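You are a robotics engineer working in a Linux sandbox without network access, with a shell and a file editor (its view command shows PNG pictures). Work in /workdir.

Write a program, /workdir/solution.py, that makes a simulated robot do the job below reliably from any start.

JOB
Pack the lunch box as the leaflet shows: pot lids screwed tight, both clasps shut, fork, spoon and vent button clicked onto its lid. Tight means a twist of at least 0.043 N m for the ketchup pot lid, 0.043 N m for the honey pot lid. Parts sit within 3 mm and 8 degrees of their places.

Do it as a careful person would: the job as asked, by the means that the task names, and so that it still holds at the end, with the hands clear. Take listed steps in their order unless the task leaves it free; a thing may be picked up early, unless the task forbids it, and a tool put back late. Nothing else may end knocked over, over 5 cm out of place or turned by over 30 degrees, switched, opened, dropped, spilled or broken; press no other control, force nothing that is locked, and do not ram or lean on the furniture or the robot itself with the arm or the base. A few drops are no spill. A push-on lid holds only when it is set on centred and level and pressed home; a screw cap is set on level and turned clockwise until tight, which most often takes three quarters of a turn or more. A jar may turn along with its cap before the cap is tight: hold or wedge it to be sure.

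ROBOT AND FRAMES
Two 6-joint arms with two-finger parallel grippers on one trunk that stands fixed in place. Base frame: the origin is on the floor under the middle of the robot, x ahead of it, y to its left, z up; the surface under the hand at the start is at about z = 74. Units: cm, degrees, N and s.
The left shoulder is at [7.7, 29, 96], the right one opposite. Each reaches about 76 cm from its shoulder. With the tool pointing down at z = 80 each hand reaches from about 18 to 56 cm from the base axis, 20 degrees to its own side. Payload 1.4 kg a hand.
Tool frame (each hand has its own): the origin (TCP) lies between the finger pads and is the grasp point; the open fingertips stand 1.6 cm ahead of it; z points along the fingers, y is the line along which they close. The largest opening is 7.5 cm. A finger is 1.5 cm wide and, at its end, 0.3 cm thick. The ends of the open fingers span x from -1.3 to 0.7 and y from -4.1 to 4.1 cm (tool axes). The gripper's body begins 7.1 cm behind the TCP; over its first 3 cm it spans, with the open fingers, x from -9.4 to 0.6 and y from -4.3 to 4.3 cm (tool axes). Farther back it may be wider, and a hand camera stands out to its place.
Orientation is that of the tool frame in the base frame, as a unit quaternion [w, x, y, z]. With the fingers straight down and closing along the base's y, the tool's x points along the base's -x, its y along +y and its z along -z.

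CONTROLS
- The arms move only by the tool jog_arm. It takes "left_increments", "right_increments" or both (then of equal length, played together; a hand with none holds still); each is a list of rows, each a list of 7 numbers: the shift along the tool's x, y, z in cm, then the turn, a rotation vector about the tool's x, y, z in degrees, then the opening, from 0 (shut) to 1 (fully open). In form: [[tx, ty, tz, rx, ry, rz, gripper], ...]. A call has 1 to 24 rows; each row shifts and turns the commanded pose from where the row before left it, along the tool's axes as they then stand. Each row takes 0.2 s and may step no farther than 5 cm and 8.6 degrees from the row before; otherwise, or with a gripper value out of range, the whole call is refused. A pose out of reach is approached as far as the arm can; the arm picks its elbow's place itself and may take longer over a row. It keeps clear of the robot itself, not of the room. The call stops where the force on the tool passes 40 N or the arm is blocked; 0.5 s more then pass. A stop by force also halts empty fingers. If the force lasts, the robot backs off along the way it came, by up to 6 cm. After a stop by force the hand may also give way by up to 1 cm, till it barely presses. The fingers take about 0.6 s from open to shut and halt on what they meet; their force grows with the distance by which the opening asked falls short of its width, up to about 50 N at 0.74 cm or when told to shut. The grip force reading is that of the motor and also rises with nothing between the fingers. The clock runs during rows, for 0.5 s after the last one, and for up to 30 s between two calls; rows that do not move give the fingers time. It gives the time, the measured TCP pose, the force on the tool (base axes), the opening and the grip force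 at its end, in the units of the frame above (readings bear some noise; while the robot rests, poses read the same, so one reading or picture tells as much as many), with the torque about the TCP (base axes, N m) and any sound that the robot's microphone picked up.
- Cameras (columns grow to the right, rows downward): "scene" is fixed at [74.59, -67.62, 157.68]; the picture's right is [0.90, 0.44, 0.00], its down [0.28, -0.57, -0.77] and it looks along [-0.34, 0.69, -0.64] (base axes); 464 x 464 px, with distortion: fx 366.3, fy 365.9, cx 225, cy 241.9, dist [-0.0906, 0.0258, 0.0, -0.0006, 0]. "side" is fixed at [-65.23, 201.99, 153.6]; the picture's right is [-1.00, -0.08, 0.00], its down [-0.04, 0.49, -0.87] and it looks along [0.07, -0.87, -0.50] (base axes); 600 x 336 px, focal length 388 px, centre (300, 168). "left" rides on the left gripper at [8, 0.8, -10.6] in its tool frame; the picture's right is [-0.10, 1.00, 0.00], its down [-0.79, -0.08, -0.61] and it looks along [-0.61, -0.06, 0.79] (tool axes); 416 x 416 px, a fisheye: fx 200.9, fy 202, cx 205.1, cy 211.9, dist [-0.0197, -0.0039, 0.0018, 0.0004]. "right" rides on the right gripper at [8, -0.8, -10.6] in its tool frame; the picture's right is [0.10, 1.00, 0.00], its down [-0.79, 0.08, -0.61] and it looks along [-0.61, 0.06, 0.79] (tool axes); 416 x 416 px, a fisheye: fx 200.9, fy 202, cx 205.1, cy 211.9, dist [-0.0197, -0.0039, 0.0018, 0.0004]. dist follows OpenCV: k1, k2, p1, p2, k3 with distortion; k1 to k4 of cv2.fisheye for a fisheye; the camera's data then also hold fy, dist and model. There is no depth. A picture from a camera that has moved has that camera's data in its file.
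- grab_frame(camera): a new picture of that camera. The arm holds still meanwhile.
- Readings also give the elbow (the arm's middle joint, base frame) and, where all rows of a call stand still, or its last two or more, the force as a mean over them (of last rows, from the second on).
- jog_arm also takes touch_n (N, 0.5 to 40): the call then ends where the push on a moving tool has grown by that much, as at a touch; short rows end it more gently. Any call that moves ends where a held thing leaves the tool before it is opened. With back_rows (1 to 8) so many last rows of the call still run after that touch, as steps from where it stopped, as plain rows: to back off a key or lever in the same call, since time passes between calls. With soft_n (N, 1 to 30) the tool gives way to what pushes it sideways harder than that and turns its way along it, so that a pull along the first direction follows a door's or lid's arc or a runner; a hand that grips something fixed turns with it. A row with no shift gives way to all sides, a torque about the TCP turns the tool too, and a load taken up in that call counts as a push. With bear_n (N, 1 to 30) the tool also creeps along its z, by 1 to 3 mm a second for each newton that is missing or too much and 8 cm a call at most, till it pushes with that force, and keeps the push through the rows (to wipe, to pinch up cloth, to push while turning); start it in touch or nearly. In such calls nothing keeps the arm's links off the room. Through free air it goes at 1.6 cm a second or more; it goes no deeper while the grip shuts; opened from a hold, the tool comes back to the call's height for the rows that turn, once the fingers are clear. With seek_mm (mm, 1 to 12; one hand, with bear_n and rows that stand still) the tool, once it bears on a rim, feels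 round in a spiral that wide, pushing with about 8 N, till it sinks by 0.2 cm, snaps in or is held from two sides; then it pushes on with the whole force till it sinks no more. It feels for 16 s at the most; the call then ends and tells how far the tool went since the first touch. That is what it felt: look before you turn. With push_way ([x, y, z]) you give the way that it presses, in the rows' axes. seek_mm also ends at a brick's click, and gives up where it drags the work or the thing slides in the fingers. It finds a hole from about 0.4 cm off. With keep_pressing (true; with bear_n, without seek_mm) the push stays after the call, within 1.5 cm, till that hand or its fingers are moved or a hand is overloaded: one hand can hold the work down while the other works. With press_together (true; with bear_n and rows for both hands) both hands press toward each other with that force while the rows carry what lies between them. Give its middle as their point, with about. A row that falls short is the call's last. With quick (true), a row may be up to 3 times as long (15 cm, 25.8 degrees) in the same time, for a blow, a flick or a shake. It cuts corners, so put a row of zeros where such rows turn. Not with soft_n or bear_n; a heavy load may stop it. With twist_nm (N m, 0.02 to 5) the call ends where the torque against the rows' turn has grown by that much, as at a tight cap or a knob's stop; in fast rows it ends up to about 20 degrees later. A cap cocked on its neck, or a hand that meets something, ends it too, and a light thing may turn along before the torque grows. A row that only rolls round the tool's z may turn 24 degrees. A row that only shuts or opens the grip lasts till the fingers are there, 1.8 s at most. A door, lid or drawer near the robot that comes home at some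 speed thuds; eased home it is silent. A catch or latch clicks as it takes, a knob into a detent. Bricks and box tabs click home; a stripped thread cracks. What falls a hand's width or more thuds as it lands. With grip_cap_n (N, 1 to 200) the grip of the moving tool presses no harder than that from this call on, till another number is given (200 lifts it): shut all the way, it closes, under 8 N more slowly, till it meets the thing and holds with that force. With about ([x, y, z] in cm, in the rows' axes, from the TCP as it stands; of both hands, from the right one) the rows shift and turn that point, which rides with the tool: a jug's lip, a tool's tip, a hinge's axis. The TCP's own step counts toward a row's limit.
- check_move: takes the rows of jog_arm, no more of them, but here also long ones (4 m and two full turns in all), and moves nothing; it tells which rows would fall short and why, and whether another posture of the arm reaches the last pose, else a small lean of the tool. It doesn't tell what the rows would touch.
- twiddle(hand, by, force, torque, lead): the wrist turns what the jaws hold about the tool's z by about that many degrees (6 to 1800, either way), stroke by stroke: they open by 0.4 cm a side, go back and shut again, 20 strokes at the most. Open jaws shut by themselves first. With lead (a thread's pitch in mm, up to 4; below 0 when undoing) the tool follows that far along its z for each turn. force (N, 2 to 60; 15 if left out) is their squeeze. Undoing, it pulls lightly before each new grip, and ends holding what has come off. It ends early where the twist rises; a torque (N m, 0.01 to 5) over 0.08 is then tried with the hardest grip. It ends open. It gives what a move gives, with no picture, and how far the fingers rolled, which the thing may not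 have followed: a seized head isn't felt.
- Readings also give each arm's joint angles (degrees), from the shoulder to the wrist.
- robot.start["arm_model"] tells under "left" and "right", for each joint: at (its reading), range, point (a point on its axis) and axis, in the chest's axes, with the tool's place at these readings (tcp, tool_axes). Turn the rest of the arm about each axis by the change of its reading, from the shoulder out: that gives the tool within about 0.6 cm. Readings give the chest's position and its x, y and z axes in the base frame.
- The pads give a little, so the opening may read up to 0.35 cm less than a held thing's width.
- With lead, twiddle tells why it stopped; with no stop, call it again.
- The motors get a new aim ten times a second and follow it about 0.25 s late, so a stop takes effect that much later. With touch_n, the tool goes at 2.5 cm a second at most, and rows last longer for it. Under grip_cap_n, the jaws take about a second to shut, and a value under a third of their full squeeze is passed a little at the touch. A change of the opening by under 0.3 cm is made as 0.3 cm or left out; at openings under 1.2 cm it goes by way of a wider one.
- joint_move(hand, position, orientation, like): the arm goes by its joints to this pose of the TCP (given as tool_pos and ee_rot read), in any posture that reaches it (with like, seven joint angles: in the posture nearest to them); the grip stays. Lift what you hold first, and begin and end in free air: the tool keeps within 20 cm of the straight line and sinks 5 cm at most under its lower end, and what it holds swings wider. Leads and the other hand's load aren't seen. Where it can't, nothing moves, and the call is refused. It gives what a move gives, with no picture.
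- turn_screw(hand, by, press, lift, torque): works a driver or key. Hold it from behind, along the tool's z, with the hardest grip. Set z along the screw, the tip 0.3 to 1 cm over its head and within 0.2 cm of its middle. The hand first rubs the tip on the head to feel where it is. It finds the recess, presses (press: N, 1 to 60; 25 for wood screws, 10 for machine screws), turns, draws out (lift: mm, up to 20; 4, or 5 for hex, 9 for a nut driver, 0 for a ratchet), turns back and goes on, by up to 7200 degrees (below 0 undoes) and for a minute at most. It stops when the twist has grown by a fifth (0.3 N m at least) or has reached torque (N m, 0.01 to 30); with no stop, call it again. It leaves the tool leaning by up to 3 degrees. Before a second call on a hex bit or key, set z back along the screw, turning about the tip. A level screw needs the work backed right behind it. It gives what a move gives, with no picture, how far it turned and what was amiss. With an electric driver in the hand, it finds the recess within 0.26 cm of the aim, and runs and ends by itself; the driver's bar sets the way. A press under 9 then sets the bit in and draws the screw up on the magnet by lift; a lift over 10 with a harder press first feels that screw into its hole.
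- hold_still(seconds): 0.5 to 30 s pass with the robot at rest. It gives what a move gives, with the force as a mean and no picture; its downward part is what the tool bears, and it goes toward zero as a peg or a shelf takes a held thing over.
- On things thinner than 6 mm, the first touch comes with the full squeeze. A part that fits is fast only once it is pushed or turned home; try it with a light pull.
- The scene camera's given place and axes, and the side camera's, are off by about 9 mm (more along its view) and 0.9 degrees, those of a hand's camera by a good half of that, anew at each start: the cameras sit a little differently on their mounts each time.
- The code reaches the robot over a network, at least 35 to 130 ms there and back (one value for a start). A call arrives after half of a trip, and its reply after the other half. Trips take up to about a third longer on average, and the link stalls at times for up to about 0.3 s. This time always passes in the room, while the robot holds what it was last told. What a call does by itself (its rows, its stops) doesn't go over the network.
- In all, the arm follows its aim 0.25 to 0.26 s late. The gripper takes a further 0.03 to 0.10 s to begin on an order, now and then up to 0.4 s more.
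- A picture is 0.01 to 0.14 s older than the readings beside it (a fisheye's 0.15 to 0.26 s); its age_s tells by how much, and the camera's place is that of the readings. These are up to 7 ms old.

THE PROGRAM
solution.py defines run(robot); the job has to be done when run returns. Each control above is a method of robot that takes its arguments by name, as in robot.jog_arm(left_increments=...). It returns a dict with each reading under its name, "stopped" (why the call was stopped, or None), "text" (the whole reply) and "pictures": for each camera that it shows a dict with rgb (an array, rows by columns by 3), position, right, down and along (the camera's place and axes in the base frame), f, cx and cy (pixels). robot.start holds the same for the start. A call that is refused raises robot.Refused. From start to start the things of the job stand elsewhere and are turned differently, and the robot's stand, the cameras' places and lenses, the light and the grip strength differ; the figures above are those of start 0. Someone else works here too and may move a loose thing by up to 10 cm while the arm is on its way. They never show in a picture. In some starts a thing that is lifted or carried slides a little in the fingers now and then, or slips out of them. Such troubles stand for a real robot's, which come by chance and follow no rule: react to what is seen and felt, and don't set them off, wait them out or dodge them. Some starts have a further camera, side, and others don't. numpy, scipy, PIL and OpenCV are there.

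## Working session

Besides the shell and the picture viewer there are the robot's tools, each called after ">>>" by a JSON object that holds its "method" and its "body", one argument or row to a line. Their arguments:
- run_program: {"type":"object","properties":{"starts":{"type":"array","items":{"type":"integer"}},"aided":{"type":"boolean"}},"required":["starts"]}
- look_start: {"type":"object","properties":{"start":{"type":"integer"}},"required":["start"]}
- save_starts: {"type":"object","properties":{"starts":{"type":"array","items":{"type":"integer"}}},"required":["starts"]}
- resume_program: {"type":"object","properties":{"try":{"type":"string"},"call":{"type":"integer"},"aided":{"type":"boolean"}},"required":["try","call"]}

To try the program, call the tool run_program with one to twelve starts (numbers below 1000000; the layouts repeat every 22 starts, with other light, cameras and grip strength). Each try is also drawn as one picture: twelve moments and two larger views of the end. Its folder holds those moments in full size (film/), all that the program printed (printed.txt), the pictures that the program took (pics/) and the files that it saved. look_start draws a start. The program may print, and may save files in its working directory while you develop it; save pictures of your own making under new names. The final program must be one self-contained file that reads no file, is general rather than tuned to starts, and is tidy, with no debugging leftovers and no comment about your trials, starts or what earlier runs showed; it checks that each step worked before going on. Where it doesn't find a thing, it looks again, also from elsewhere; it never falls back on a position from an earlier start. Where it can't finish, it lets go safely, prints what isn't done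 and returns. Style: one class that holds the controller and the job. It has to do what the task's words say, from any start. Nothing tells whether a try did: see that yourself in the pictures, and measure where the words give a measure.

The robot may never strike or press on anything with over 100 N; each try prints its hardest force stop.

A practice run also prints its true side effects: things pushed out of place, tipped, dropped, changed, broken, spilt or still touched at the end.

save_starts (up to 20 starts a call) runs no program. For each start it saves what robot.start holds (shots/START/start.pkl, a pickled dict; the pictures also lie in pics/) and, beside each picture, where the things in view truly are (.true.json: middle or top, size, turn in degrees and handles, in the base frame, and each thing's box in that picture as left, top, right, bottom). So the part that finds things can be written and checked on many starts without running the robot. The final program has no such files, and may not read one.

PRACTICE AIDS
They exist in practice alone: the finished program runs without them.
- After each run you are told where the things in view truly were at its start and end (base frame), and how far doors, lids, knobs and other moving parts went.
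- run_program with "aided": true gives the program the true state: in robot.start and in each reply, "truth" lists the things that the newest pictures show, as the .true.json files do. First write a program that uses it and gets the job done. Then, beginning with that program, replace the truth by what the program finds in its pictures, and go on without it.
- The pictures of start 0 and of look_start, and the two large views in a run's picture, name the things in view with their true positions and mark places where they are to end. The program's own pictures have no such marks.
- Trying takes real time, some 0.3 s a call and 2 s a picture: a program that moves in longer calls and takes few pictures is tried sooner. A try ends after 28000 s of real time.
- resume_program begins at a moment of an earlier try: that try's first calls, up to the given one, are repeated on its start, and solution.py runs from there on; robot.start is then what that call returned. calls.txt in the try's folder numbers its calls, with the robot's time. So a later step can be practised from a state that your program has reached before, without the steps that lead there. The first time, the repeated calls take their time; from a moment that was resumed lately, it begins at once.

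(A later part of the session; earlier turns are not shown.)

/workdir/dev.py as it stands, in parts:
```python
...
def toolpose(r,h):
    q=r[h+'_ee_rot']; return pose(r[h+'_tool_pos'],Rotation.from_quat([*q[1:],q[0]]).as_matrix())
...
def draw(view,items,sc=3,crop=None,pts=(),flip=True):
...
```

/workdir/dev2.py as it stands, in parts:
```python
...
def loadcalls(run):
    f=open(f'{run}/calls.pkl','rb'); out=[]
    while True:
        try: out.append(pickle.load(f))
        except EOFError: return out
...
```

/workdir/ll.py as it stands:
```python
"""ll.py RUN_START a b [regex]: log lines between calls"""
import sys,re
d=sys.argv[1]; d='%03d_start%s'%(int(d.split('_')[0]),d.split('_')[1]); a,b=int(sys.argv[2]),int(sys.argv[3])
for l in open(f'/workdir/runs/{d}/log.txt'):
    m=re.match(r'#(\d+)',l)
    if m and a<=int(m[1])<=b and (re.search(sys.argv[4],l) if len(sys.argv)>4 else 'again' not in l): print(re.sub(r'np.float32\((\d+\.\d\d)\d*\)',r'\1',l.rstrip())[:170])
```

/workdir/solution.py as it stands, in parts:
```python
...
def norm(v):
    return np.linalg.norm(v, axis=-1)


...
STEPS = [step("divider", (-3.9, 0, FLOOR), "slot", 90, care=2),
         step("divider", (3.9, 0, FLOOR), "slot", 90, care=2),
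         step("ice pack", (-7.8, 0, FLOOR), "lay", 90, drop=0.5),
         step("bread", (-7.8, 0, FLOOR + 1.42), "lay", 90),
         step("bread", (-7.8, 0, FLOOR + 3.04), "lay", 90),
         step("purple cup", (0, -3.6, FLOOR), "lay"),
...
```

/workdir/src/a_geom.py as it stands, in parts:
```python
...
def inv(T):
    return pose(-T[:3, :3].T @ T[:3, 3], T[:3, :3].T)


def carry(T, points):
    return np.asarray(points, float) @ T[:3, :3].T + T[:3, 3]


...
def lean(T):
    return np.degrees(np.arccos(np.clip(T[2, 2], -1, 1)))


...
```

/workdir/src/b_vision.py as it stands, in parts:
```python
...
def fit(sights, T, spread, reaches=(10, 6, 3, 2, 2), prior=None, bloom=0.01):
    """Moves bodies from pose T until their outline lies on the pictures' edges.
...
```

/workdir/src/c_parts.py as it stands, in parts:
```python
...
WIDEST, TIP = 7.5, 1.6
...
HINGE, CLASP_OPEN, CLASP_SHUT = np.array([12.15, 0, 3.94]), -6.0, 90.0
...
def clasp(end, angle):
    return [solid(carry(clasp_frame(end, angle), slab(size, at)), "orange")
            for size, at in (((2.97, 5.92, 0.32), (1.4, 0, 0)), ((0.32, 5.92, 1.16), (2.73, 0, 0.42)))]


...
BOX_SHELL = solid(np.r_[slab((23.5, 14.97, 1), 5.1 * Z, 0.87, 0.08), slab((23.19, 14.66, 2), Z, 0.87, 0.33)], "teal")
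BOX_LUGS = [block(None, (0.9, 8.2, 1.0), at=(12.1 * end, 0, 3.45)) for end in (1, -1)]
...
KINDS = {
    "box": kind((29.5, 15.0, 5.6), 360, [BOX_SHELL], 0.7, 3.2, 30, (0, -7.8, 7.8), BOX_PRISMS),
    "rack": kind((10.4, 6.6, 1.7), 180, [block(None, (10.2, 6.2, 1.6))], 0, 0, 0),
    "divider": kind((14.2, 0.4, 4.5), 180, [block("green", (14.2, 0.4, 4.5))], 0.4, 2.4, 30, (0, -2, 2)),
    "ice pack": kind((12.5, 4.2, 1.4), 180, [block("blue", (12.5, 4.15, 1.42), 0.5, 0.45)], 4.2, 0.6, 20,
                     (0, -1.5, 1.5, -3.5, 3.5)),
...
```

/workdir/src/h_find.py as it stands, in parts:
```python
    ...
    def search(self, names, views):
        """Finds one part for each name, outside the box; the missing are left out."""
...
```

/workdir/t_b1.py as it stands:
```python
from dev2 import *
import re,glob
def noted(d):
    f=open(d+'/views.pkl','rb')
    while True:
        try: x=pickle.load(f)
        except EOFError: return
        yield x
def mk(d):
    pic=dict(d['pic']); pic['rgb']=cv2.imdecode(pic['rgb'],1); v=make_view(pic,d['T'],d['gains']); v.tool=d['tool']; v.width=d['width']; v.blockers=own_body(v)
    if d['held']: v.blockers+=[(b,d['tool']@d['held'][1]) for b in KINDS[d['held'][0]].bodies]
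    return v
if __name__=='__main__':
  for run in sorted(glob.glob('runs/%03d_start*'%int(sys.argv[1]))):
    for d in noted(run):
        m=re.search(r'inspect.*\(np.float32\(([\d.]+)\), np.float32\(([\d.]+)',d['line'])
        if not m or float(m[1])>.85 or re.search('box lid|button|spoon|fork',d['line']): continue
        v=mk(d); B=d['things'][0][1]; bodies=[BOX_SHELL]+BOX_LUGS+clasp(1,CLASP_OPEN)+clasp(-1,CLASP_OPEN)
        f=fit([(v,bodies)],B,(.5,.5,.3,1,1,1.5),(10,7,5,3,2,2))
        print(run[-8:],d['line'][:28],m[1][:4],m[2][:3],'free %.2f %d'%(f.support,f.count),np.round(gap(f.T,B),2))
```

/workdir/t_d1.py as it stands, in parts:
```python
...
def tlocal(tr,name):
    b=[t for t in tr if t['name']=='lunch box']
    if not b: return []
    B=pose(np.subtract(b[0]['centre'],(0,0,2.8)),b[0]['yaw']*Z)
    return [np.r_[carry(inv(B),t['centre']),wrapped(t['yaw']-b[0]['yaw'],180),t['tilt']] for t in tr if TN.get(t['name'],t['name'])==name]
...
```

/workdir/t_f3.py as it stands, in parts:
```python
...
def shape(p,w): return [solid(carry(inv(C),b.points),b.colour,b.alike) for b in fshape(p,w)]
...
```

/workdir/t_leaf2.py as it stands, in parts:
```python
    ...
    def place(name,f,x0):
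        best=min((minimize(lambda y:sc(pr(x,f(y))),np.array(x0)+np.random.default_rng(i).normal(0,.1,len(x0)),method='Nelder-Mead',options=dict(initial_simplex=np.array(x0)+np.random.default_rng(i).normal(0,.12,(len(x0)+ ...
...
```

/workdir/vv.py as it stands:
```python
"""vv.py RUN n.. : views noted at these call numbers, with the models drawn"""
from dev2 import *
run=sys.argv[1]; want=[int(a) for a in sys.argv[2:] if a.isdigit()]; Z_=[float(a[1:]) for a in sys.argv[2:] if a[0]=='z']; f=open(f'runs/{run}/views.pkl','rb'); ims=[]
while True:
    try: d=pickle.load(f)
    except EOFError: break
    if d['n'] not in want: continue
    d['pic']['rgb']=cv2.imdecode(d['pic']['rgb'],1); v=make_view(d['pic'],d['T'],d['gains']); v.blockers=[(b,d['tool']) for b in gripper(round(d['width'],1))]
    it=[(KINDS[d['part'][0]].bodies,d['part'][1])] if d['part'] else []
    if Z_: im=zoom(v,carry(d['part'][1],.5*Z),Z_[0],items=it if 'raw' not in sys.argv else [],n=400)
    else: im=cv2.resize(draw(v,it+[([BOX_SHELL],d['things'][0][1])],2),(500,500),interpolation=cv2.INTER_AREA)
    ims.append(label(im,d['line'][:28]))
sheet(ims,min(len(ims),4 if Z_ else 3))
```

```bash
cd /workdir && grep -n "def draw\|def zoom\|def sheet\|def label" -A7 dev2.py | head -50; cat > t_b2.py <<'EOF'
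from t_b1 import *
ims=[]
for run,n in (('038_start7',197),('038_start5',165),('038_start5',357),('038_start6',242)):
    d=[d for d in noted('runs/'+run) if d['n']==n][0]; v=mk(d); B=d['things'][0][1]
    print(carry(inv(B),v.T[:3,3]))
    im=draw(v,[([BOX_SHELL]+BOX_LUGS+clasp(1,CLASP_OPEN)+clasp(-1,CLASP_OPEN),B)],3)
    ims.append(im[700:1150,200:950])
cv2.imwrite('v/a.png',np.vstack([np.hstack(ims[:2]),np.hstack(ims[2:])])[...,::-1])
EOF
python t_b2.py
```

```text
20:def zoom(v,P,size,sc=8,items=(),pts=(),gam=.8,n=420):
21-    """a pinhole picture looking at P, upright, `size` cm wide"""
22-    e=v.T[:3,3]; f=unit(np.array(P,float)-e); r=unit(np.cross(f,Z)); d=np.cross(f,r); k=size/n
23-    i,j=np.meshgrid(np.arange(n)-n/2,np.arange(n)-n/2); G=np.array(P)+i[...,None]*k*r+j[...,None]*k*d
24-    im=cv2.remap(v.picture['rgb'].astype(np.float32),project(v,G).astype(np.float32),None,cv2.INTER_LANCZOS4); im=np.ascontiguousarray((255*(im/255).clip(0,1)**gam).astype(np.uint8)[...,::-1])
25-    D=norm(np.array(P)-e)
26-    def px(Q): Q=np.array(Q,float)-e; return np.c_[Q@r,Q@d]/(Q@f)[:,None]*D/k+n/2
27-    for bodies,T in items:
[-4.69  9.67 18.52]
[-4.3   9.96 18.99]
[-0.72 12.   20.16]
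[  5.61 -11.56  18.4 ]
```

View /workdir/v/a.png

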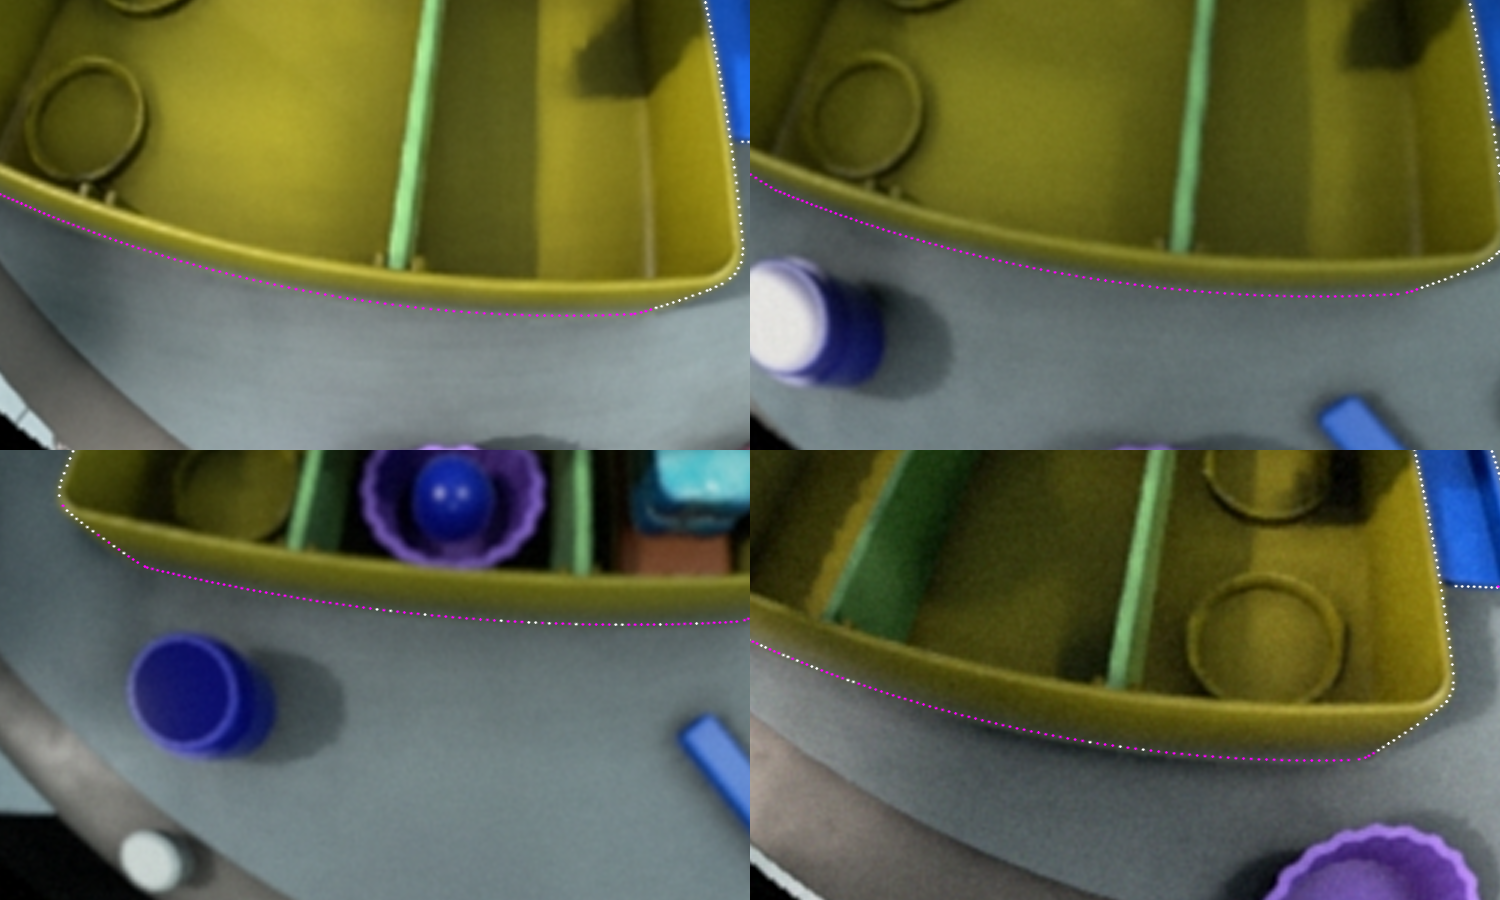

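```bash
cd /workdir && cat > t_end.py <<'EOF'
"""END estimates against truth, by kind"""
import sys,glob,re,numpy as np
from solution import STEPS
out={}
for r in sys.argv[1:]:
  if not r.isdigit(): continue
  for d in sorted(glob.glob(f'/workdir/runs/{int(r):03d}_start*')):
    for l in open(d+'/log.txt'):
        m=re.match(r'#(\d+) END (.*?) ([\d.]+) \[(.*?)\](.*)',l)
        if not m: continue
        e=np.array(m[4].split(),float); tr=[np.array(t.split(),float) for t in re.findall(r'\[(.*?)\]',m[5])]
        if not tr: continue
        st=[s for s in STEPS if s.name==m[2]]
        t=max(tr,key=lambda t:t[2]+.01*t[0]); s=min(st,key=lambda s:np.linalg.norm(s.place[:3,3]-t[:3])); o=t[:3]-s.place[:3,3]
        out.setdefault(m[2],[]).append((d.split('start')[1]+'#'+m[1],e,o,t))
for k,v in out.items():
    T=np.array([x[2] for x in v]); E=np.array([x[1][:3] for x in v])-T
    print('%-15s n=%d true mean %s sd %s max %.2f | est err mean %s sd %s'%(k,len(v),T.mean(0).round(2),T.std(0).round(2),np.hypot(*T[:,:2].T).max(),E.mean(0).round(2),E.std(0).round(2)))
    if 'v' in sys.argv:
      for n,e,o,t in v:
        if np.hypot(*o[:2])>.2 or np.hypot(*(e[:2]-o[:2]))>.2 or t[4]>2 or abs(o[2])>.15: print('     ',n,'est',e,'true',o.round(2),t[3:])
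EOF
python t_end.py 38 v; python vv.py 038_start1 285 z12
```

```text
divider         n=11 true mean [0.02 0.01 0.  ] sd [0.05 0.08 0.  ] max 0.16 | est err mean [-0.05  0.01 -0.  ] sd [0.14 0.08 0.1 ]
      1#185 est [-0.17 -0.01 -0.04 -0.09  2.37 -0.03] true [ 0.02 -0.08  0.  ] [0. 0.]
      1#221 est [-0.18  0.04 -0.06  0.06  3.79  0.05] true [ 0.03 -0.12  0.  ] [0. 0.]
      7#197 est [ 0.35 -0.   -0.22 -0.2  -4.13  0.01] true [ 0.05 -0.04  0.  ] [-180.    0.]
      8#204 est [-0.26  0.06 -0.09  0.18  3.49 -0.14] true [0.   0.04 0.  ] [0. 0.]
ice pack        n=4 true mean [-0.01  0.07  0.  ] sd [0.07 0.11 0.  ] max 0.23 | est err mean [-0.06  0.01  0.09] sd [0.03 0.04 0.02]
      5#220 est [-0.06  0.19  0.12 -0.71 -0.27 -0.04] true [0.02 0.23 0.  ] [-180.    0.]
bread           n=8 true mean [-0.02  0.04 -0.03] sd [0.12 0.06 0.01] max 0.27 | est err mean [0.05 0.01 0.09] sd [0.15 0.08 0.06]
      1#285 est [ 0.32  0.22  0.13 -1.52  2.56  1.11] true [-0.13  0.12 -0.02] [-179.    0.]
      6#315 est [ 0.25  0.12  0.1  -1.48 -0.28 -0.02] true [ 0.27  0.04 -0.04] [0. 0.]
purple cup      n=3 true mean [ 0.02 -0.05  0.  ] sd [0.11 0.2  0.  ] max 0.29 | est err mean [-0.04  0.01  0.1 ] sd [0.04 0.06 0.01]
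      5#292 est [ 0.05  0.12  0.1  -1.51  0.81 -1.25] true [0.14 0.2  0.  ] [-63.   0.]
      6#422 est [ 0.02 -0.22  0.11  0.53  0.39  0.84] true [ 0.06 -0.28  0.  ] [62.  0.]
pink cup        n=6 true mean [-0.    0.26  0.  ] sd [0.15 0.28 0.  ] max 0.67 | est err mean [-0.04  0.02  0.07] sd [0.05 0.04 0.06]
      4#439 est [-0.09  0.65  0.16  0.48  0.45 -0.35] true [-0.15  0.64  0.  ] [-58.   0.]
      4#521 est [-0.07  0.26  0.08  1.    0.56 -2.06] true [-0.04  0.21  0.  ] [-67.   0.]
      4#541 est [ 0.15 -0.01  0.05  0.7   1.04  1.76] true [ 0.2  -0.05  0.  ] [-75.   0.]
      6#445 est [ 0.1   0.7  -0.01  1.34  0.83 -0.35] true [0.21 0.64 0.  ] [-92.   0.]
cheese          n=3 true mean [-0.03  0.07  0.  ] sd [0.04 0.04 0.  ] max 0.15 | est err mean [-0.03  0.02  0.14] sd [0.02 0.01 0.05]
tomato          n=3 true mean [-0.05  0.13  0.  ] sd [0.2  0.08 0.  ] max 0.29 | est err mean [-0.01 -0.04 -0.05] sd [0.05 0.07 0.1 ]
      4#585 est [ 0.19  0.01  0.04 -0.89 -0.64 -0.55] true [0.23 0.04 0.  ] [-1.  0.]
      5#357 est [-0.11  0.1  -0.19 -0.62  0.11  0.84] true [-0.17  0.24  0.  ] [-174.    1.]
      6#521 est [-0.24  0.15 -0.01  0.26  0.02 -1.54] true [-0.2   0.11  0.  ] [14.  0.]
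honey pot       n=3 true mean [-0.    0.01  0.  ] sd [0.03 0.09 0.  ] max 0.14 | est err mean [-0.01 -0.06  0.06] sd [0.05 0.06 0.07]
ketchup pot     n=3 true mean [0.03 0.01 0.  ] sd [0.03 0.08 0.  ] max 0.14 | est err mean [-0.02  0.01  0.11] sd [0.02 0.15 0.01]
      5#415 est [ 0.07 -0.08  0.1  -3.4  -2.07  0.46] true [0.07 0.12 0.  ] [-20.   0.]
honey pot lid   n=2 true mean [-0.07  0.02  0.  ] sd [0.02 0.06 0.  ] max 0.13 | est err mean [ 0.02 -0.07  0.08] sd [0.02 0.04 0.03]
ketchup pot lid n=2 true mean [-0.02  0.01  0.  ] sd [0.06 0.05 0.  ] max 0.10 | est err mean [0.   0.05 0.09] sd [0.04 0.05 0.03]
box lid         n=2 true mean [-0.06 -0.04  0.05] sd [0.04 0.06 0.  ] max 0.10 | est err mean [ 0.01  0.03 -0.05] sd [0.01 0.06 0.01]
fork            n=2 true mean [-0.03  0.02 -0.05] sd [0.03 0.03 0.  ] max 0.06 | est err mean [ 0.06 -0.04  0.14] sd [0.01 0.03 0.  ]
vent button     n=1 true mean [-0.03 -0.06 -0.05] sd [0. 0. 0.] max 0.07 | est err mean [0.04 0.04 0.13] sd [0. 0. 0.]
spoon           n=1 true mean [-0.01 -0.07 -0.05] sd [0. 0. 0.] max 0.07 | est err mean [-0.03  0.04  0.05] sd [0. 0. 0.]
```

View /workdir/v/a.png

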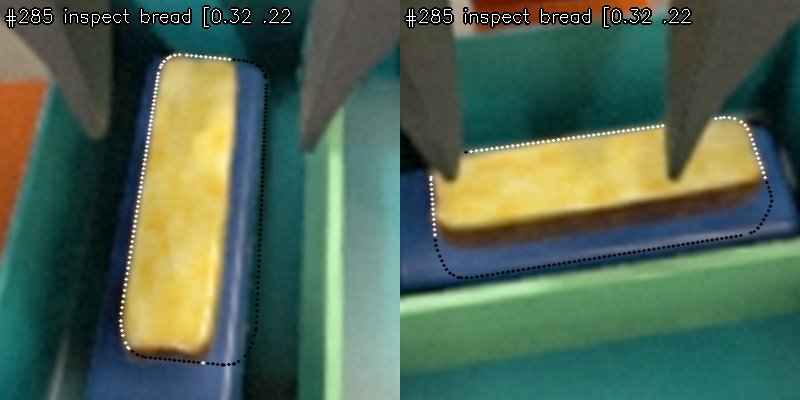

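```bash
cd /workdir && cat t_c.py; python ll.py 38_1 260 294; python ll.py 38_5 335 357; grep -h "picked" -B4 runs/038*/log.txt | grep -A4 "PLAN \(bread\|tomato\|cheese\)" | grep "PLAN\|picked" | awk '{ if ($2=="PLAN") printf "%s ", $3; else printf "%s/%s; ", $(NF-1), $NF}'
```

```text
from dev2 import *
run=sys.argv[1]; C=loadcalls(run); off=int(sys.argv[2]); h=sys.argv[3]
for rng in sys.argv[4:]:
  a,b=map(int,rng.split('-'))
  for n in range(a,b+1):
    name,k,r=C[n-off]
    if name=='grab_frame': continue
    rows=np.array(k.get(h+'_increments',[[0]*7])); print(n,name[:3],len(rows),'sum',rows[:,:3].sum(0),'pos',np.array(r[h+'_tool_pos']),'q',np.delete(r[h+'_joint angles'],2),'F',np.array(r[h+'_wrist_force']),'w',r[h+'_width'],r[h+'_grasp_force'],(r['stopped'] or '')[:0])
#260 inspect ice pack [-.12 .08 .09 -.21 1.12 -.24] 0.92 0.36 (0.83, 255.76)
#260 inspect ice pack [-.12 .08 .09 -.21 1.12 -.24] 0.92 0.36 (0.99, np.float32(207.0))
#260 END ice pack 0.61 [-.12 .08 .09 -.21 1.12 -.24] [-7.91 .02 .40 .00 .00]
#260 SAVED bread
#260 PLAN bread right 0.83 14.00 1.50
#263 locate bread [-.08 .11 -.05 1.25 2.77 .13] 9.49 0.98 0.39
#267 down [0.10 -.07 .13 -.26 .10 -.24]
#268 picked [0.01 .01 .13 .01 .30 -.29] 3.25 2.90
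#272 measure bread [0.18 -.01 .19 -.50 -10.6 .97] 0.66 0.32
#280 put [-.12 .17 .64 -.10 1.08 .00] 42.82 0.81
#285 inspect bread [0.32 .22 .13 -1.52 2.56 1.11] 0.51 0.33 (0.95, 298.96)
#285 inspect bread [0.32 .22 .13 -1.52 2.56 1.11] 0.51 0.33 (0.98, 215.70)
#285 END bread 1.69 [0.32 .22 .13 -1.52 2.56 1.11] [-7.93 .12 1.80 -179.0 .00]
#285 PLAN bread left 0.89 14.00 0.59
#288 inspect bread [0.01 .02 -.00 -.03 -.01 .07] 0.51 0.26 (0.79, 245.70)
#292 down [0.03 .03 .05 .04 -.04 -.19]
#293 picked [0.04 .03 .10 .07 -.06 -.17] 2.43 1.70
#293 TROUBLE the fingers missed the bread pick:1663 < fetch:1750 < pack:1763 < attempt:2019
#335 locate tomato [-.06 -.05 -.06 .01 -.03 -1.32] 0.02 1.00 0.28
#339 down [-.03 .07 -.10 -.06 .21 -.06]
#340 picked [-.03 .09 -.09 -.01 .21 -.01] 2.89 1.60
#343 measure tomato [-.05 .07 .09 .67 .15 .06] 0.52 0.43
#352 put [-.05 .09 .34 .27 .07 .30] 91.38 0
#357 inspect tomato [-.01 .06 -.19 -.62 .11 .84] 0.63 0.41 (0.72, 196.07)
#357 inspect tomato [-.01 .06 -.19 -.62 .11 .84] 0.63 0.41 (0.96, 269.35)
#357 END tomato 0.65 [-.11 .10 -.19 -.62 .11 .84] [-.17 3.84 .80 -174.0 1.00]
#357 SAVED honey pot
#357 PLAN honey pot right 0.53 7.00 1.50
cheese 3.15/3.10; bread 3.25/2.90; bread 2.43/1.70; bread 2.43/1.10; bread 2.49/4.40; bread 2.43/2.50; bread 2.45/2.80; cheese 3.22/0.70; tomato 2.85/6.30; bread 3.32/2.60; bread 3.32/2.00; bread 3.44/11.30; cheese 3.16/3.90; tomato 2.91/2.60; cheese 3.11/6.10; bread 3.26/3.30; bread 3.40/4.00; cheese 3.15/1.10; tomato 2.89/1.60; bread 3.48/0.50; bread 3.44/0.90; bread 3.26/1.70; cheese 3.15/9.10; tomato 2.89/14.00; cheese 3.12/7.00; 
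```

```bash
cd /workdir && cat > t_w.py <<'EOF'
"""t_w.py RUN hand a-b: width, grasp force, rows per call"""
from dev2 import *
d=sys.argv[1]; C=loadcalls('runs/%03d_start%s'%(int(d.split('_')[0]),d.split('_')[1])); h=sys.argv[2]; a,b=map(int,sys.argv[3].split('-')); off=int(sys.argv[4]) if len(sys.argv)>4 else 0
for n in range(a,b+1):
    name,k,r=C[n-off]
    if name=='grab_frame': print(n,'pic'); continue
    rows=np.array(k.get(h+'_increments',[[0]*7])); print(n,len(rows),'op %.2f'%(rows[-1,6]*7.5),k.get('grip_cap_n',''),'z %.2f'%r[h+'_tool_pos'][2],'F',np.round(r[h+'_wrist_force']).astype(int),'w',r[h+'_width'],r[h+'_grasp_force'])
EOF
python t_w.py 38_1 right 267-282; python t_w.py 38_5 right 339-354; python t_w.py 38_5 left 339-354 | head -3
```

```text
267 2 op 5.35  z 76.51 F [0 0 1] w 5.36 0.0
268 5 op 0.00 3.5 z 76.52 F [-1 -1  2] w 3.25 2.9
269 4 op 0.00  z 80.36 F [-2  0 -2] w 2.66 6.1
270 24 op 0.00  z 84.75 F [-8 -6 -2] w 2.66 6.5
271 5 op 0.00  z 84.56 F [-2 -2  0] w 2.66 6.7
272 pic
273 17 op 0.00  z 79.71 F [9 6 2] w 2.24 17.5
274 2 op 0.00  z 79.70 F [2 3 0] w 1.99 6.6
275 2 op 0.00  z 79.70 F [-2 -2  0] w 1.99 6.8
276 2 op 0.00  z 79.91 F [-2 -1  0] w 1.99 6.9
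277 2 op 0.00  z 79.72 F [7 6 1] w 1.99 7.2
278 2 op 0.00  z 79.67 F [4 3 4] w 1.99 6.7
279 2 op 0.00  z 79.70 F [-2 -1  2] w 1.99 7.2
280 2 op 0.00  z 79.71 F [4 3 2] w 1.99 6.8
281 3 op 4.56 200 z 79.35 F [-5 -3  0] w 4.6 0.0
282 6 op 4.56  z 83.34 F [ 0  0 -3] w 4.6 0.1
339 2 op 4.75  z 77.43 F [-3  0  1] w 4.77 0.1
340 5 op 0.00 3.5 z 77.44 F [1 0 0] w 2.89 1.6
341 4 op 0.00  z 81.52 F [ 0  0 -2] w 2.37 5.4
342 13 op 0.00  z 84.56 F [2 0 1] w 2.37 5.4
343 pic
344 7 op 0.00  z 79.24 F [1 0 1] w 2.37 5.6
345 2 op 0.00  z 79.22 F [0 0 0] w 2.37 4.8
346 2 op 0.00  z 78.93 F [-1  0  2] w 2.37 4.9
347 2 op 0.00  z 78.74 F [-2 -1  1] w 2.37 4.9
348 2 op 0.00  z 78.66 F [0 0 1] w 2.37 5.4
349 2 op 0.00  z 78.71 F [-3 -1  0] w 2.37 4.8
350 2 op 0.00  z 78.66 F [0 1 1] w 2.37 5.4
351 2 op 0.00  z 78.70 F [-1 -1 -1] w 2.37 5.1
352 2 op 0.00  z 78.69 F [-4 -2  1] w 2.37 5.0
353 3 op 3.15 200 z 78.68 F [0 0 0] w 3.18 0.1
354 8 op 3.15  z 83.85 F [-2 -1 -3] w 3.18 0.0
339 1 op 0.00  z 98.81 F [-1  0  0] w 4.62 0.0
340 1 op 0.00 3.5 z 98.81 F [0 0 0] w 4.62 0.0
341 1 op 0.00  z 98.81 F [0 0 0] w 4.62 0.1
```

```bash
cd /workdir && cat > t_soft.py <<'EOF'
from dev2 import *
import re,glob
for r in sys.argv[2:]:
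 for d in sorted(glob.glob(f'runs/{int(r):03d}_start*')):
  C=loadcalls(d); name=None
  for l in open(d+'/log.txt'):
    m=re.match(r'#\d+ PLAN (.*) (left|right)',l)
    if m: name,h=m[1],m[2]
    m=re.match(r'#(\d+) picked',l)
    if m and re.search(sys.argv[1],name):
        n=int(m[1]); seq=[]
        for nm,k,rep in C[n:n+45]:
            if nm=='grab_frame': continue
            if k.get('grip_cap_n')==200: break
            seq.append((rep[h+'_width'],rep[h+'_grasp_force']))
        s=np.array(seq); print(d[-6:],n,name,h[0],'first %.2f/%.1f'%tuple(s[0]),'then',' '.join('%.2f/%.1f'%tuple(x) for x in s[1:3]),'min w %.2f max F %.1f'%(s[:,0].min(),s[:,1].max()))
EOF
python t_soft.py 'bread|tomato|cheese|cup' 38 | grep -v "start1 [345]"
```

```text
start1 130 cheese r first 3.15/3.1 then 3.15/3.3 3.15/3.0 min w 3.15 max F 3.3
start1 268 bread r first 3.25/2.9 then 2.66/6.1 2.66/6.5 min w 1.99 max F 17.5
start1 293 bread l first 2.43/1.7 then  min w 2.43 max F 1.7
start4 125 cheese r first 3.22/0.7 then 3.13/6.9 3.13/6.7 min w 3.13 max F 6.9
start4 142 tomato r first 2.85/6.3 then 2.67/6.6 2.67/6.4 min w 2.67 max F 6.7
start4 286 bread r first 3.32/2.6 then 2.98/5.1 2.98/5.2 min w 2.98 max F 5.6
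start4 359 bread r first 3.32/2.0 then 2.98/4.8 2.98/4.6 min w 2.98 max F 5.1
start4 376 bread r first 3.44/11.3 then 2.94/5.4 2.94/5.9 min w 2.94 max F 11.3
start4 400 purple cup r first 0.50/13.8 then 0.40/6.5 0.43/7.5 min w 0.40 max F 13.8
start4 424 pink cup r first 0.50/15.9 then 0.40/6.3 0.40/6.8 min w 0.40 max F 15.9
start4 448 pink cup l first 0.47/2.6 then 0.22/46.8 min w 0.22 max F 46.8
start4 505 pink cup l first 0.31/28.9 then 0.40/6.6 0.40/6.6 min w 0.31 max F 28.9
start4 528 pink cup l first 0.40/7.8 then 0.40/7.4 0.40/7.4 min w 0.40 max F 7.8
start4 549 cheese r first 3.16/3.9 then 3.16/4.1 3.16/3.4 min w 3.16 max F 4.2
start4 570 tomato r first 2.91/2.6 then 2.70/5.7 2.70/5.9 min w 2.70 max F 6.0
start5 111 cheese l first 3.11/6.1 then 3.11/5.9 3.11/5.7 min w 3.11 max F 6.1
start5 227 bread r first 3.26/3.3 then 3.26/2.3 3.26/3.6 min w 2.77 max F 6.3
start5 252 bread r first 3.40/4.0 then 3.00/3.6 3.00/3.9 min w 3.00 max F 4.0
start5 273 purple cup r first 0.55/11.5 then 0.48/7.1 0.48/7.7 min w 0.48 max F 11.5
start5 299 pink cup r first 0.55/11.9 then 0.41/6.1 0.44/6.7 min w 0.41 max F 11.9
start5 320 cheese r first 3.15/1.1 then 3.07/6.3 3.07/6.2 min w 3.07 max F 6.7
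start5 340 tomato r first 2.89/1.6 then 2.37/5.4 2.37/5.4 min w 2.37 max F 5.6
start6 279 bread r first 3.48/0.5 then 2.92/6.3 2.92/5.5 min w 2.92 max F 6.4
start6 301 bread r first 3.44/0.9 then 3.18/2.4 3.18/2.1 min w 3.18 max F 3.0
start6 323 bread l first 3.26/1.7 then 2.92/5.5 2.92/5.1 min w 2.92 max F 5.9
start6 348 purple cup r first 0.48/10.4 then 0.22/57.0 min w 0.22 max F 57.0
start6 405 purple cup r first 0.48/4.5 then 0.48/3.0 0.44/2.2 min w 0.44 max F 4.5
start6 430 pink cup l first 0.37/35.3 then 0.41/6.4 0.41/6.0 min w 0.37 max F 35.3
start6 452 pink cup l first 0.41/5.8 then 0.41/6.3 0.41/7.0 min w 0.41 max F 7.1
start6 479 cheese r first 3.15/9.1 then 3.11/5.9 3.11/6.0 min w 3.11 max F 9.1
start6 506 tomato r first 2.89/14.0 then 2.70/5.8 2.70/5.8 min w 2.70 max F 14.0
start7 130 cheese r first 3.12/7.0 then 3.12/6.0 3.12/6.4 min w 3.12 max F 7.0
```

```bash
cd /workdir && python ll.py 38_4 392 440 | grep -v inspect; python ll.py 38_6 398 470 | grep -v inspect; cat t_path.py
```

```text
#392 END bread 0.49 [-.06 .09 .07 -1.41 -.44 -2.44] [-7.89 .08 1.80 .00 .00] [-7.89 .08 3.40 -2.00 .00]
#392 SAVED purple cup
#392 PLAN purple cup right 0.46 15.18 1.50
#394 locate purple cup [-.08 .01 .01 -.07 .13 -.15] 0.07 0.96 0.24
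#399 down [-.11 -.09 .00 .03 -.31 -.23]
#400 picked [-.06 -.11 .07 .15 -.40 -.32] 0.50 13.80
#404 measure purple cup [-.09 -.20 .08 -2.28 .91 -.36] 0.76 0.45
#412 put [-.06 .05 .43 .34 .36 -.18] 65.21 1.29
#417 END purple cup 0.49 [-.11 -.03 .09 .60 -.16 -1.15] [-.13 -3.67 .40 6.00 .00]
#417 SAVED pink cup
#417 PLAN pink cup right 1.03 13.50 1.50
#419 locate pink cup [0.05 -.08 -.10 -.64 -1.20 -1.48] 20.81 0.90 0.23
#423 down [0.19 .07 .14 .47 -.39 -.03]
#424 picked [0.11 .14 .28 .60 .02 .06] 0.50 15.90
#428 measure pink cup [-.04 .23 .10 2.81 1.27 -.21] 0.95 0.44
#434 put [-.09 .13 .40 -.31 -.09 .12] 83.19 0.57
#439 END pink cup 2.85 [-.09 .65 .16 .48 .45 -.35] [-.15 4.24 .40 -58.0 .00]
#439 PLAN pink cup left 0.44 15.18 1.34
#398 PLAN purple cup right 0.64 19.35 1.50
#400 locate purple cup [0.00 -.00 -.13 -.09 .11 -2.01] 0.02 0.93 0.28
#404 down [0.01 -.06 .08 -.21 .35 -.14]
#405 picked [0.01 -.06 .04 -.21 .36 -.14] 0.48 4.50
#408 measure purple cup [-.11 -.05 .04 -1.87 .10 .42] 0.95 0.46
#417 put [0.03 -.07 -.06 -.81 -.40 -.23] 64.97 1.05
#422 END purple cup 0.95 [0.02 -.22 .11 .53 .39 .84] [0.06 -3.88 .40 62.0 .00]
#422 SAVED pink cup
#422 PLAN pink cup left 0.31 13.50 1.50
#425 locate pink cup [-.07 .07 -.17 .11 .03 -.84] 0.02 0.94 0.27
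#429 down [-.09 -.09 .11 .59 .28 -.14]
#430 picked [-.00 -.17 .33 .48 -.11 -.16] 0.37 35.30
#433 slid? [-.40 -.44 -.09 -1.39 -.65 .35] 0.93 0.38
#433 measure pink cup [-.40 -.44 -.09 -1.39 -.65 .35] 0.97 0.39
#440 put [0.02 .03 .15 .89 .56 .02] 85.49 0.57
#445 END pink cup 3.06 [0.10 .70 -.01 1.34 .83 -.35] [0.21 4.24 .40 -92.0 .00]
#445 PLAN pink cup left 0.48 15.18 1.14
#451 down [-.02 -.02 .09 .19 .39 .12]
#452 picked [-.04 -.02 .19 .27 .40 .07] 0.41 5.80
#455 measure pink cup [-.26 -.11 -.09 -1.32 1.19 -.56] 0.77 0.45
#467 put [-.02 -.21 .17 .61 .37 .07] 96.51 0.67
"""t_path.py RUNDIR hand viewcall a-b : path of the held part in the box frame from the readings, anchored at a noted view"""
from t_d1 import *
run,h,n0=sys.argv[1],sys.argv[2],int(sys.argv[3]); a,b=map(int,sys.argv[4].split('-')); C=loadcalls(run); off=int(sys.argv[5]) if sys.argv[5:] else 0
d=[d for d in noted(run) if d['n']==n0 and d['part']][0]
def rd(n):
    while h+'_tool_pos' not in C[n-off][2]: n-=1
    return toolpose(C[n-off][2],h),C[n-off][2]
K=d['tool']@inv(rd(n0)[0]); H=inv(d['tool'])@d['part'][1]; B=d['things'][0][1]
for n in range(a,b+1):
    if C[n-off][0]=='grab_frame': print(n,'pic',tlocal(C[n-off][2].get('truth',[]),d['part'][0])); continue
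    T,r=rd(n); L=inv(B)@K@T@H; print(n,L[:3,3],'tilt',np.degrees(L[:2,2]),'yaw %.1f'%wrapped(heading(L),90),'q',np.delete(r[h+'_joint angles'],2),'F',np.array(r[h+'_wrist_force']))
```

```bash
cd /workdir && cat > t_tool.py <<'EOF'
"""t_tool.py RUN hand viewcall a-b [off]: the fingertips and held part in the box frame"""
from t_d1 import *
run='runs/%03d_start%s'%(int(sys.argv[1].split('_')[0]),sys.argv[1].split('_')[1]); h,n0=sys.argv[2],int(sys.argv[3]); a,b=map(int,sys.argv[4].split('-')); C=loadcalls(run); off=int(sys.argv[5]) if sys.argv[5:] else 0
d=[d for d in noted(run) if d['n']==n0 and d['part']][-1]
def rd(n):
    while h+'_tool_pos' not in C[n-off][2]: n-=1
    return toolpose(C[n-off][2],h),C[n-off][2]
K=d['tool']@inv(rd(n0)[0]); H=inv(d['tool'])@d['part'][1]; B=d['things'][0][1]
L=inv(B)@d['tool']; print('tool x',L[:3,0],'y',L[:3,1],'z',L[:3,2],'part in hand',H[:3,3])
for n in range(a,b+1):
    if C[n-off][0]=='grab_frame': print(n,'pic',tlocal(C[n-off][2].get('truth',[]),d['part'][0])); continue
    T,r=rd(n); L=inv(B)@K@T; print(n,'tip',carry(L,TIP*Z),'part',(L@H)[:3,3],'F',np.round(r[h+'_wrist_force']).astype(int),r[h+'_width'],r[h+'_grasp_force'])
EOF
python t_tool.py 38_4 right 428 428-437;  python t_tool.py 38_6 left 433 433-443; python vv.py 038_start4 428 439 z10; cp v/a.png v/b.png;  python vv.py 038_start6 433 445 z10; python -c "
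import cv2,numpy as np
cv2.imwrite('v/a.png',np.vstack([cv2.imread('v/b.png')[:,:1200],cv2.imread('v/a.png')[:,400:1600] if cv2.imread('v/a.png').shape[1]>1200 else cv2.imread('v/a.png')]))"
```

```text
tool x [0.97 0.26 0.  ] y [ 0.25 -0.94 -0.24] z [-0.06  0.23 -0.97] part in hand [-0.15 -1.65  3.51]
428 pic [array([ -0.33,   3.46,   8.2 , -44.  ,   4.  ])]
429 tip [0.75 1.84 2.58] part [0.06 3.71 1.01] F [0 0 2] 0.4 6.9
430 tip [0.71 1.69 2.63] part [0.02 3.55 1.05] F [3 1 0] 0.4 7.2
431 tip [0.88 1.68 2.45] part [0.2  3.54 0.87] F [-4 -3  0] 0.4 6.7
432 tip [0.96 1.61 2.26] part [0.28 3.46 0.67] F [-3 -2  2] 0.4 7.4
433 tip [0.88 1.8  2.35] part [0.2  3.66 0.77] F [ 0 -1 -1] 0.4 7.1
434 tip [0.88 1.69 2.33] part [0.2  3.54 0.74] F [-1  0  1] 0.4 7.3
435 tip [0.88 1.65 2.34] part [0.2  3.49 0.75] F [0 0 1] 1.4 0.1
436 tip [0.67 1.37 7.26] part [-0.    3.21  5.65] F [ 0  0 -3] 1.4 0.1
437 pic [array([ -0.15,   4.24,   1.7 , -58.  ,   0.  ])]
tool x [-0.97  0.26 -0.  ] y [0.25 0.94 0.24] z [ 0.06  0.23 -0.97] part in hand [-0.35  1.43  3.39]
433 pic [array([ 0.59,  3.04,  8.4 , 87.  ,  2.  ])]
434 tip [-0.47  1.63  2.37] part [0.31 3.27 0.93] F [-1  1  2] 0.41 7.0
435 tip [-0.59  1.85  2.51] part [0.18 3.51 1.08] F [0 2 1] 0.41 6.3
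436 tip [-0.67  1.95  2.53] part [0.09 3.62 1.11] F [0 1 1] 0.41 6.7
437 tip [-0.78  2.1   2.57] part [-0.03  3.78  1.16] F [0 0 1] 0.41 6.8
438 tip [-0.79  2.04  2.35] part [-0.04  3.72  0.93] F [-1  1  1] 0.41 6.6
439 tip [-0.96  1.93  1.95] part [-0.22  3.6   0.53] F [0 2 2] 0.41 6.6
440 tip [-1.02  1.92  1.97] part [-0.28  3.58  0.53] F [-2  2  0] 0.41 6.7
441 tip [-0.99  1.86  1.98] part [-0.25  3.53  0.55] F [-1  1  0] 1.41 0.0
442 tip [-0.75  1.51  7.37] part [-0.01  3.17  5.93] F [ 0  0 -2] 1.41 0.1
443 pic [array([ 0.21,  4.24,  1.7 , 88.  ,  0.  ])]
```

View /workdir/v/a.png

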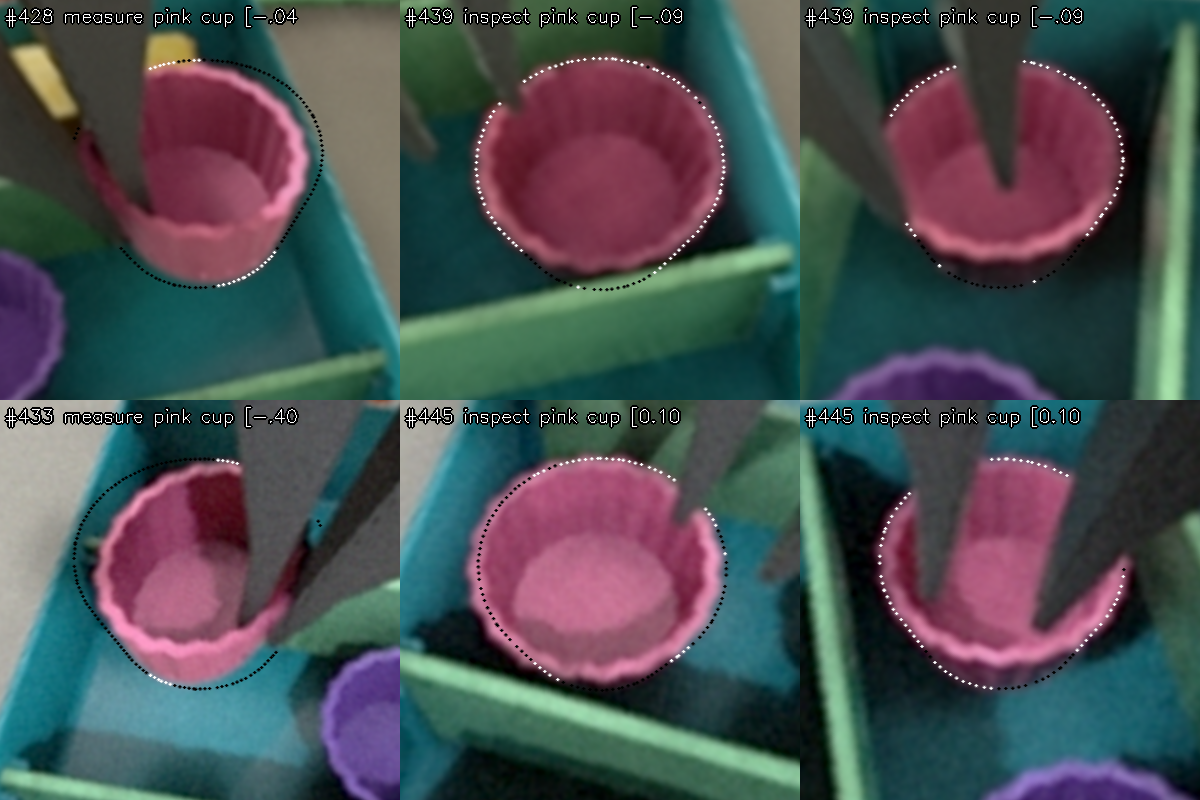

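```bash
cd /workdir && cat > t_ih.py <<'EOF'
"""t_ih.py RUNNOS name: in-hand middle by the truth, before and after measuring (tool axes)"""
from t_d1 import *
import re
for r in sys.argv[2:]:
  for run in sorted(glob.glob(f'runs/{int(r):03d}_start*')):
    C=loadcalls(run)
    for d in noted(run):
        if not d['part'] or not re.search(sys.argv[1],d['part'][0]) or 'measure' not in d['line']: continue
        name=d['part'][0]; v=mk(d); B=fit([(v,[BOX_SHELL]+BOX_LUGS+clasp(1,-6.)+clasp(-1,-6.))],d['things'][0][1],(.2,.2,.1,.2,.2,.5),(5,3,2,2)).T
        mid=KINDS[name].size[2]/2*Z; tl=tlocal(C[d['n']][2].get('truth',[]),name)
        if not tl: continue
        I=inv(d['tool']); est=carry(I@d['part'][1],mid); nom=carry(d['held'][1],mid); t=min(tl,key=lambda t:norm(carry(I@B,t[:3])-est)); tr=carry(I@B,t[:3]); s=np.sign(nom[1]) if 'cup' in name else 1
        print(run[5:8],run[-1],d['n'],name[:6],'true',tr*(1,s,1),'nom-true',(nom-tr)*(1,s,1),'est-true',(est-tr)*(1,s,1),'tilt %d/%.0f'%(t[4],lean(d['part'][1])),'w',d['width'],d['line'].split()[-2])
EOF
python t_ih.py cup 37 38
```

```text
037 0 111 pink c true [-0.4   2.1   1.75] nom-true [0.2  0.08 0.48] est-true [-0.04 -0.22  0.54] tilt 3/3 w 0.45 0.91
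037 0 435 purple true [-0.2   2.02  2.03] nom-true [ 0.03  0.16 -0.03] est-true [-0.07 -0.21  0.11] tilt 0/1 w 0.38 0.98
037 0 459 pink c true [-0.18  2.15  1.78] nom-true [0.39 0.03 0.25] est-true [-0.1  -0.34  0.49] tilt 8/7 w 0.42 0.97
037 0 486 pink c true [-0.15  2.26  2.34] nom-true [ 0.22 -0.08 -0.13] est-true [ 0.13 -0.36 -0.09] tilt 3/3 w 0.24 0.30
037 0 510 pink c true [-0.27  2.13  2.21] nom-true [-0.01  0.05 -0.08] est-true [-0.02 -0.2   0.07] tilt 1/1 w 0.38 0.82
037 2 241 pink c true [-0.26  1.8   1.85] nom-true [0.28 0.38 0.5 ] est-true [0.02 0.17 0.41] tilt 3/2 w 0.41 0.50
038 4 404 purple true [-0.13  2.19  2.04] nom-true [ 0.14 -0.01  0.03] est-true [ 0.03 -0.26  0.11] tilt 2/2 w 0.43 0.76
038 4 428 pink c true [-0.22  2.18  2.13] nom-true [ 0.12 -0.    0.01] est-true [ 0.04 -0.3   0.1 ] tilt 4/3 w 0.4 0.95
038 4 508 pink c true [-0.16  2.16  2.22] nom-true [0.22 0.02 0.07] est-true [-0.01 -0.33  0.12] tilt 1/3 w 0.4 1.00
038 4 531 pink c true [-0.24  2.19  2.03] nom-true [ 0.21 -0.01  0.05] est-true [ 0.03 -0.26 -0.03] tilt 1/2 w 0.4 0.82
038 5 277 purple true [-0.48  2.02  1.85] nom-true [0.32 0.16 0.1 ] est-true [0.22 0.01 0.14] tilt 2/2 w 0.48 0.53
038 5 302 pink c true [-0.16  2.15  2.04] nom-true [0.   0.03 0.02] est-true [ 0.08 -0.09  0.24] tilt 10/1 w 0.44 0.61
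038 6 408 purple true [0.   2.22 1.9 ] nom-true [ 0.14 -0.04  0.16] est-true [ 0.02 -0.14  0.19] tilt 4/2 w 0.44 0.95
038 6 433 pink c true [-0.46  2.07  2.16] nom-true [0.51 0.11 0.06] est-true [ 0.13 -0.37 -0.04] tilt 2/2 w 0.41 0.97
038 6 455 pink c true [-0.27  2.17  2.  ] nom-true [0.3  0.01 0.14] est-true [ 0.01 -0.12  0.04] tilt 1/1 w 0.41 0.77
```

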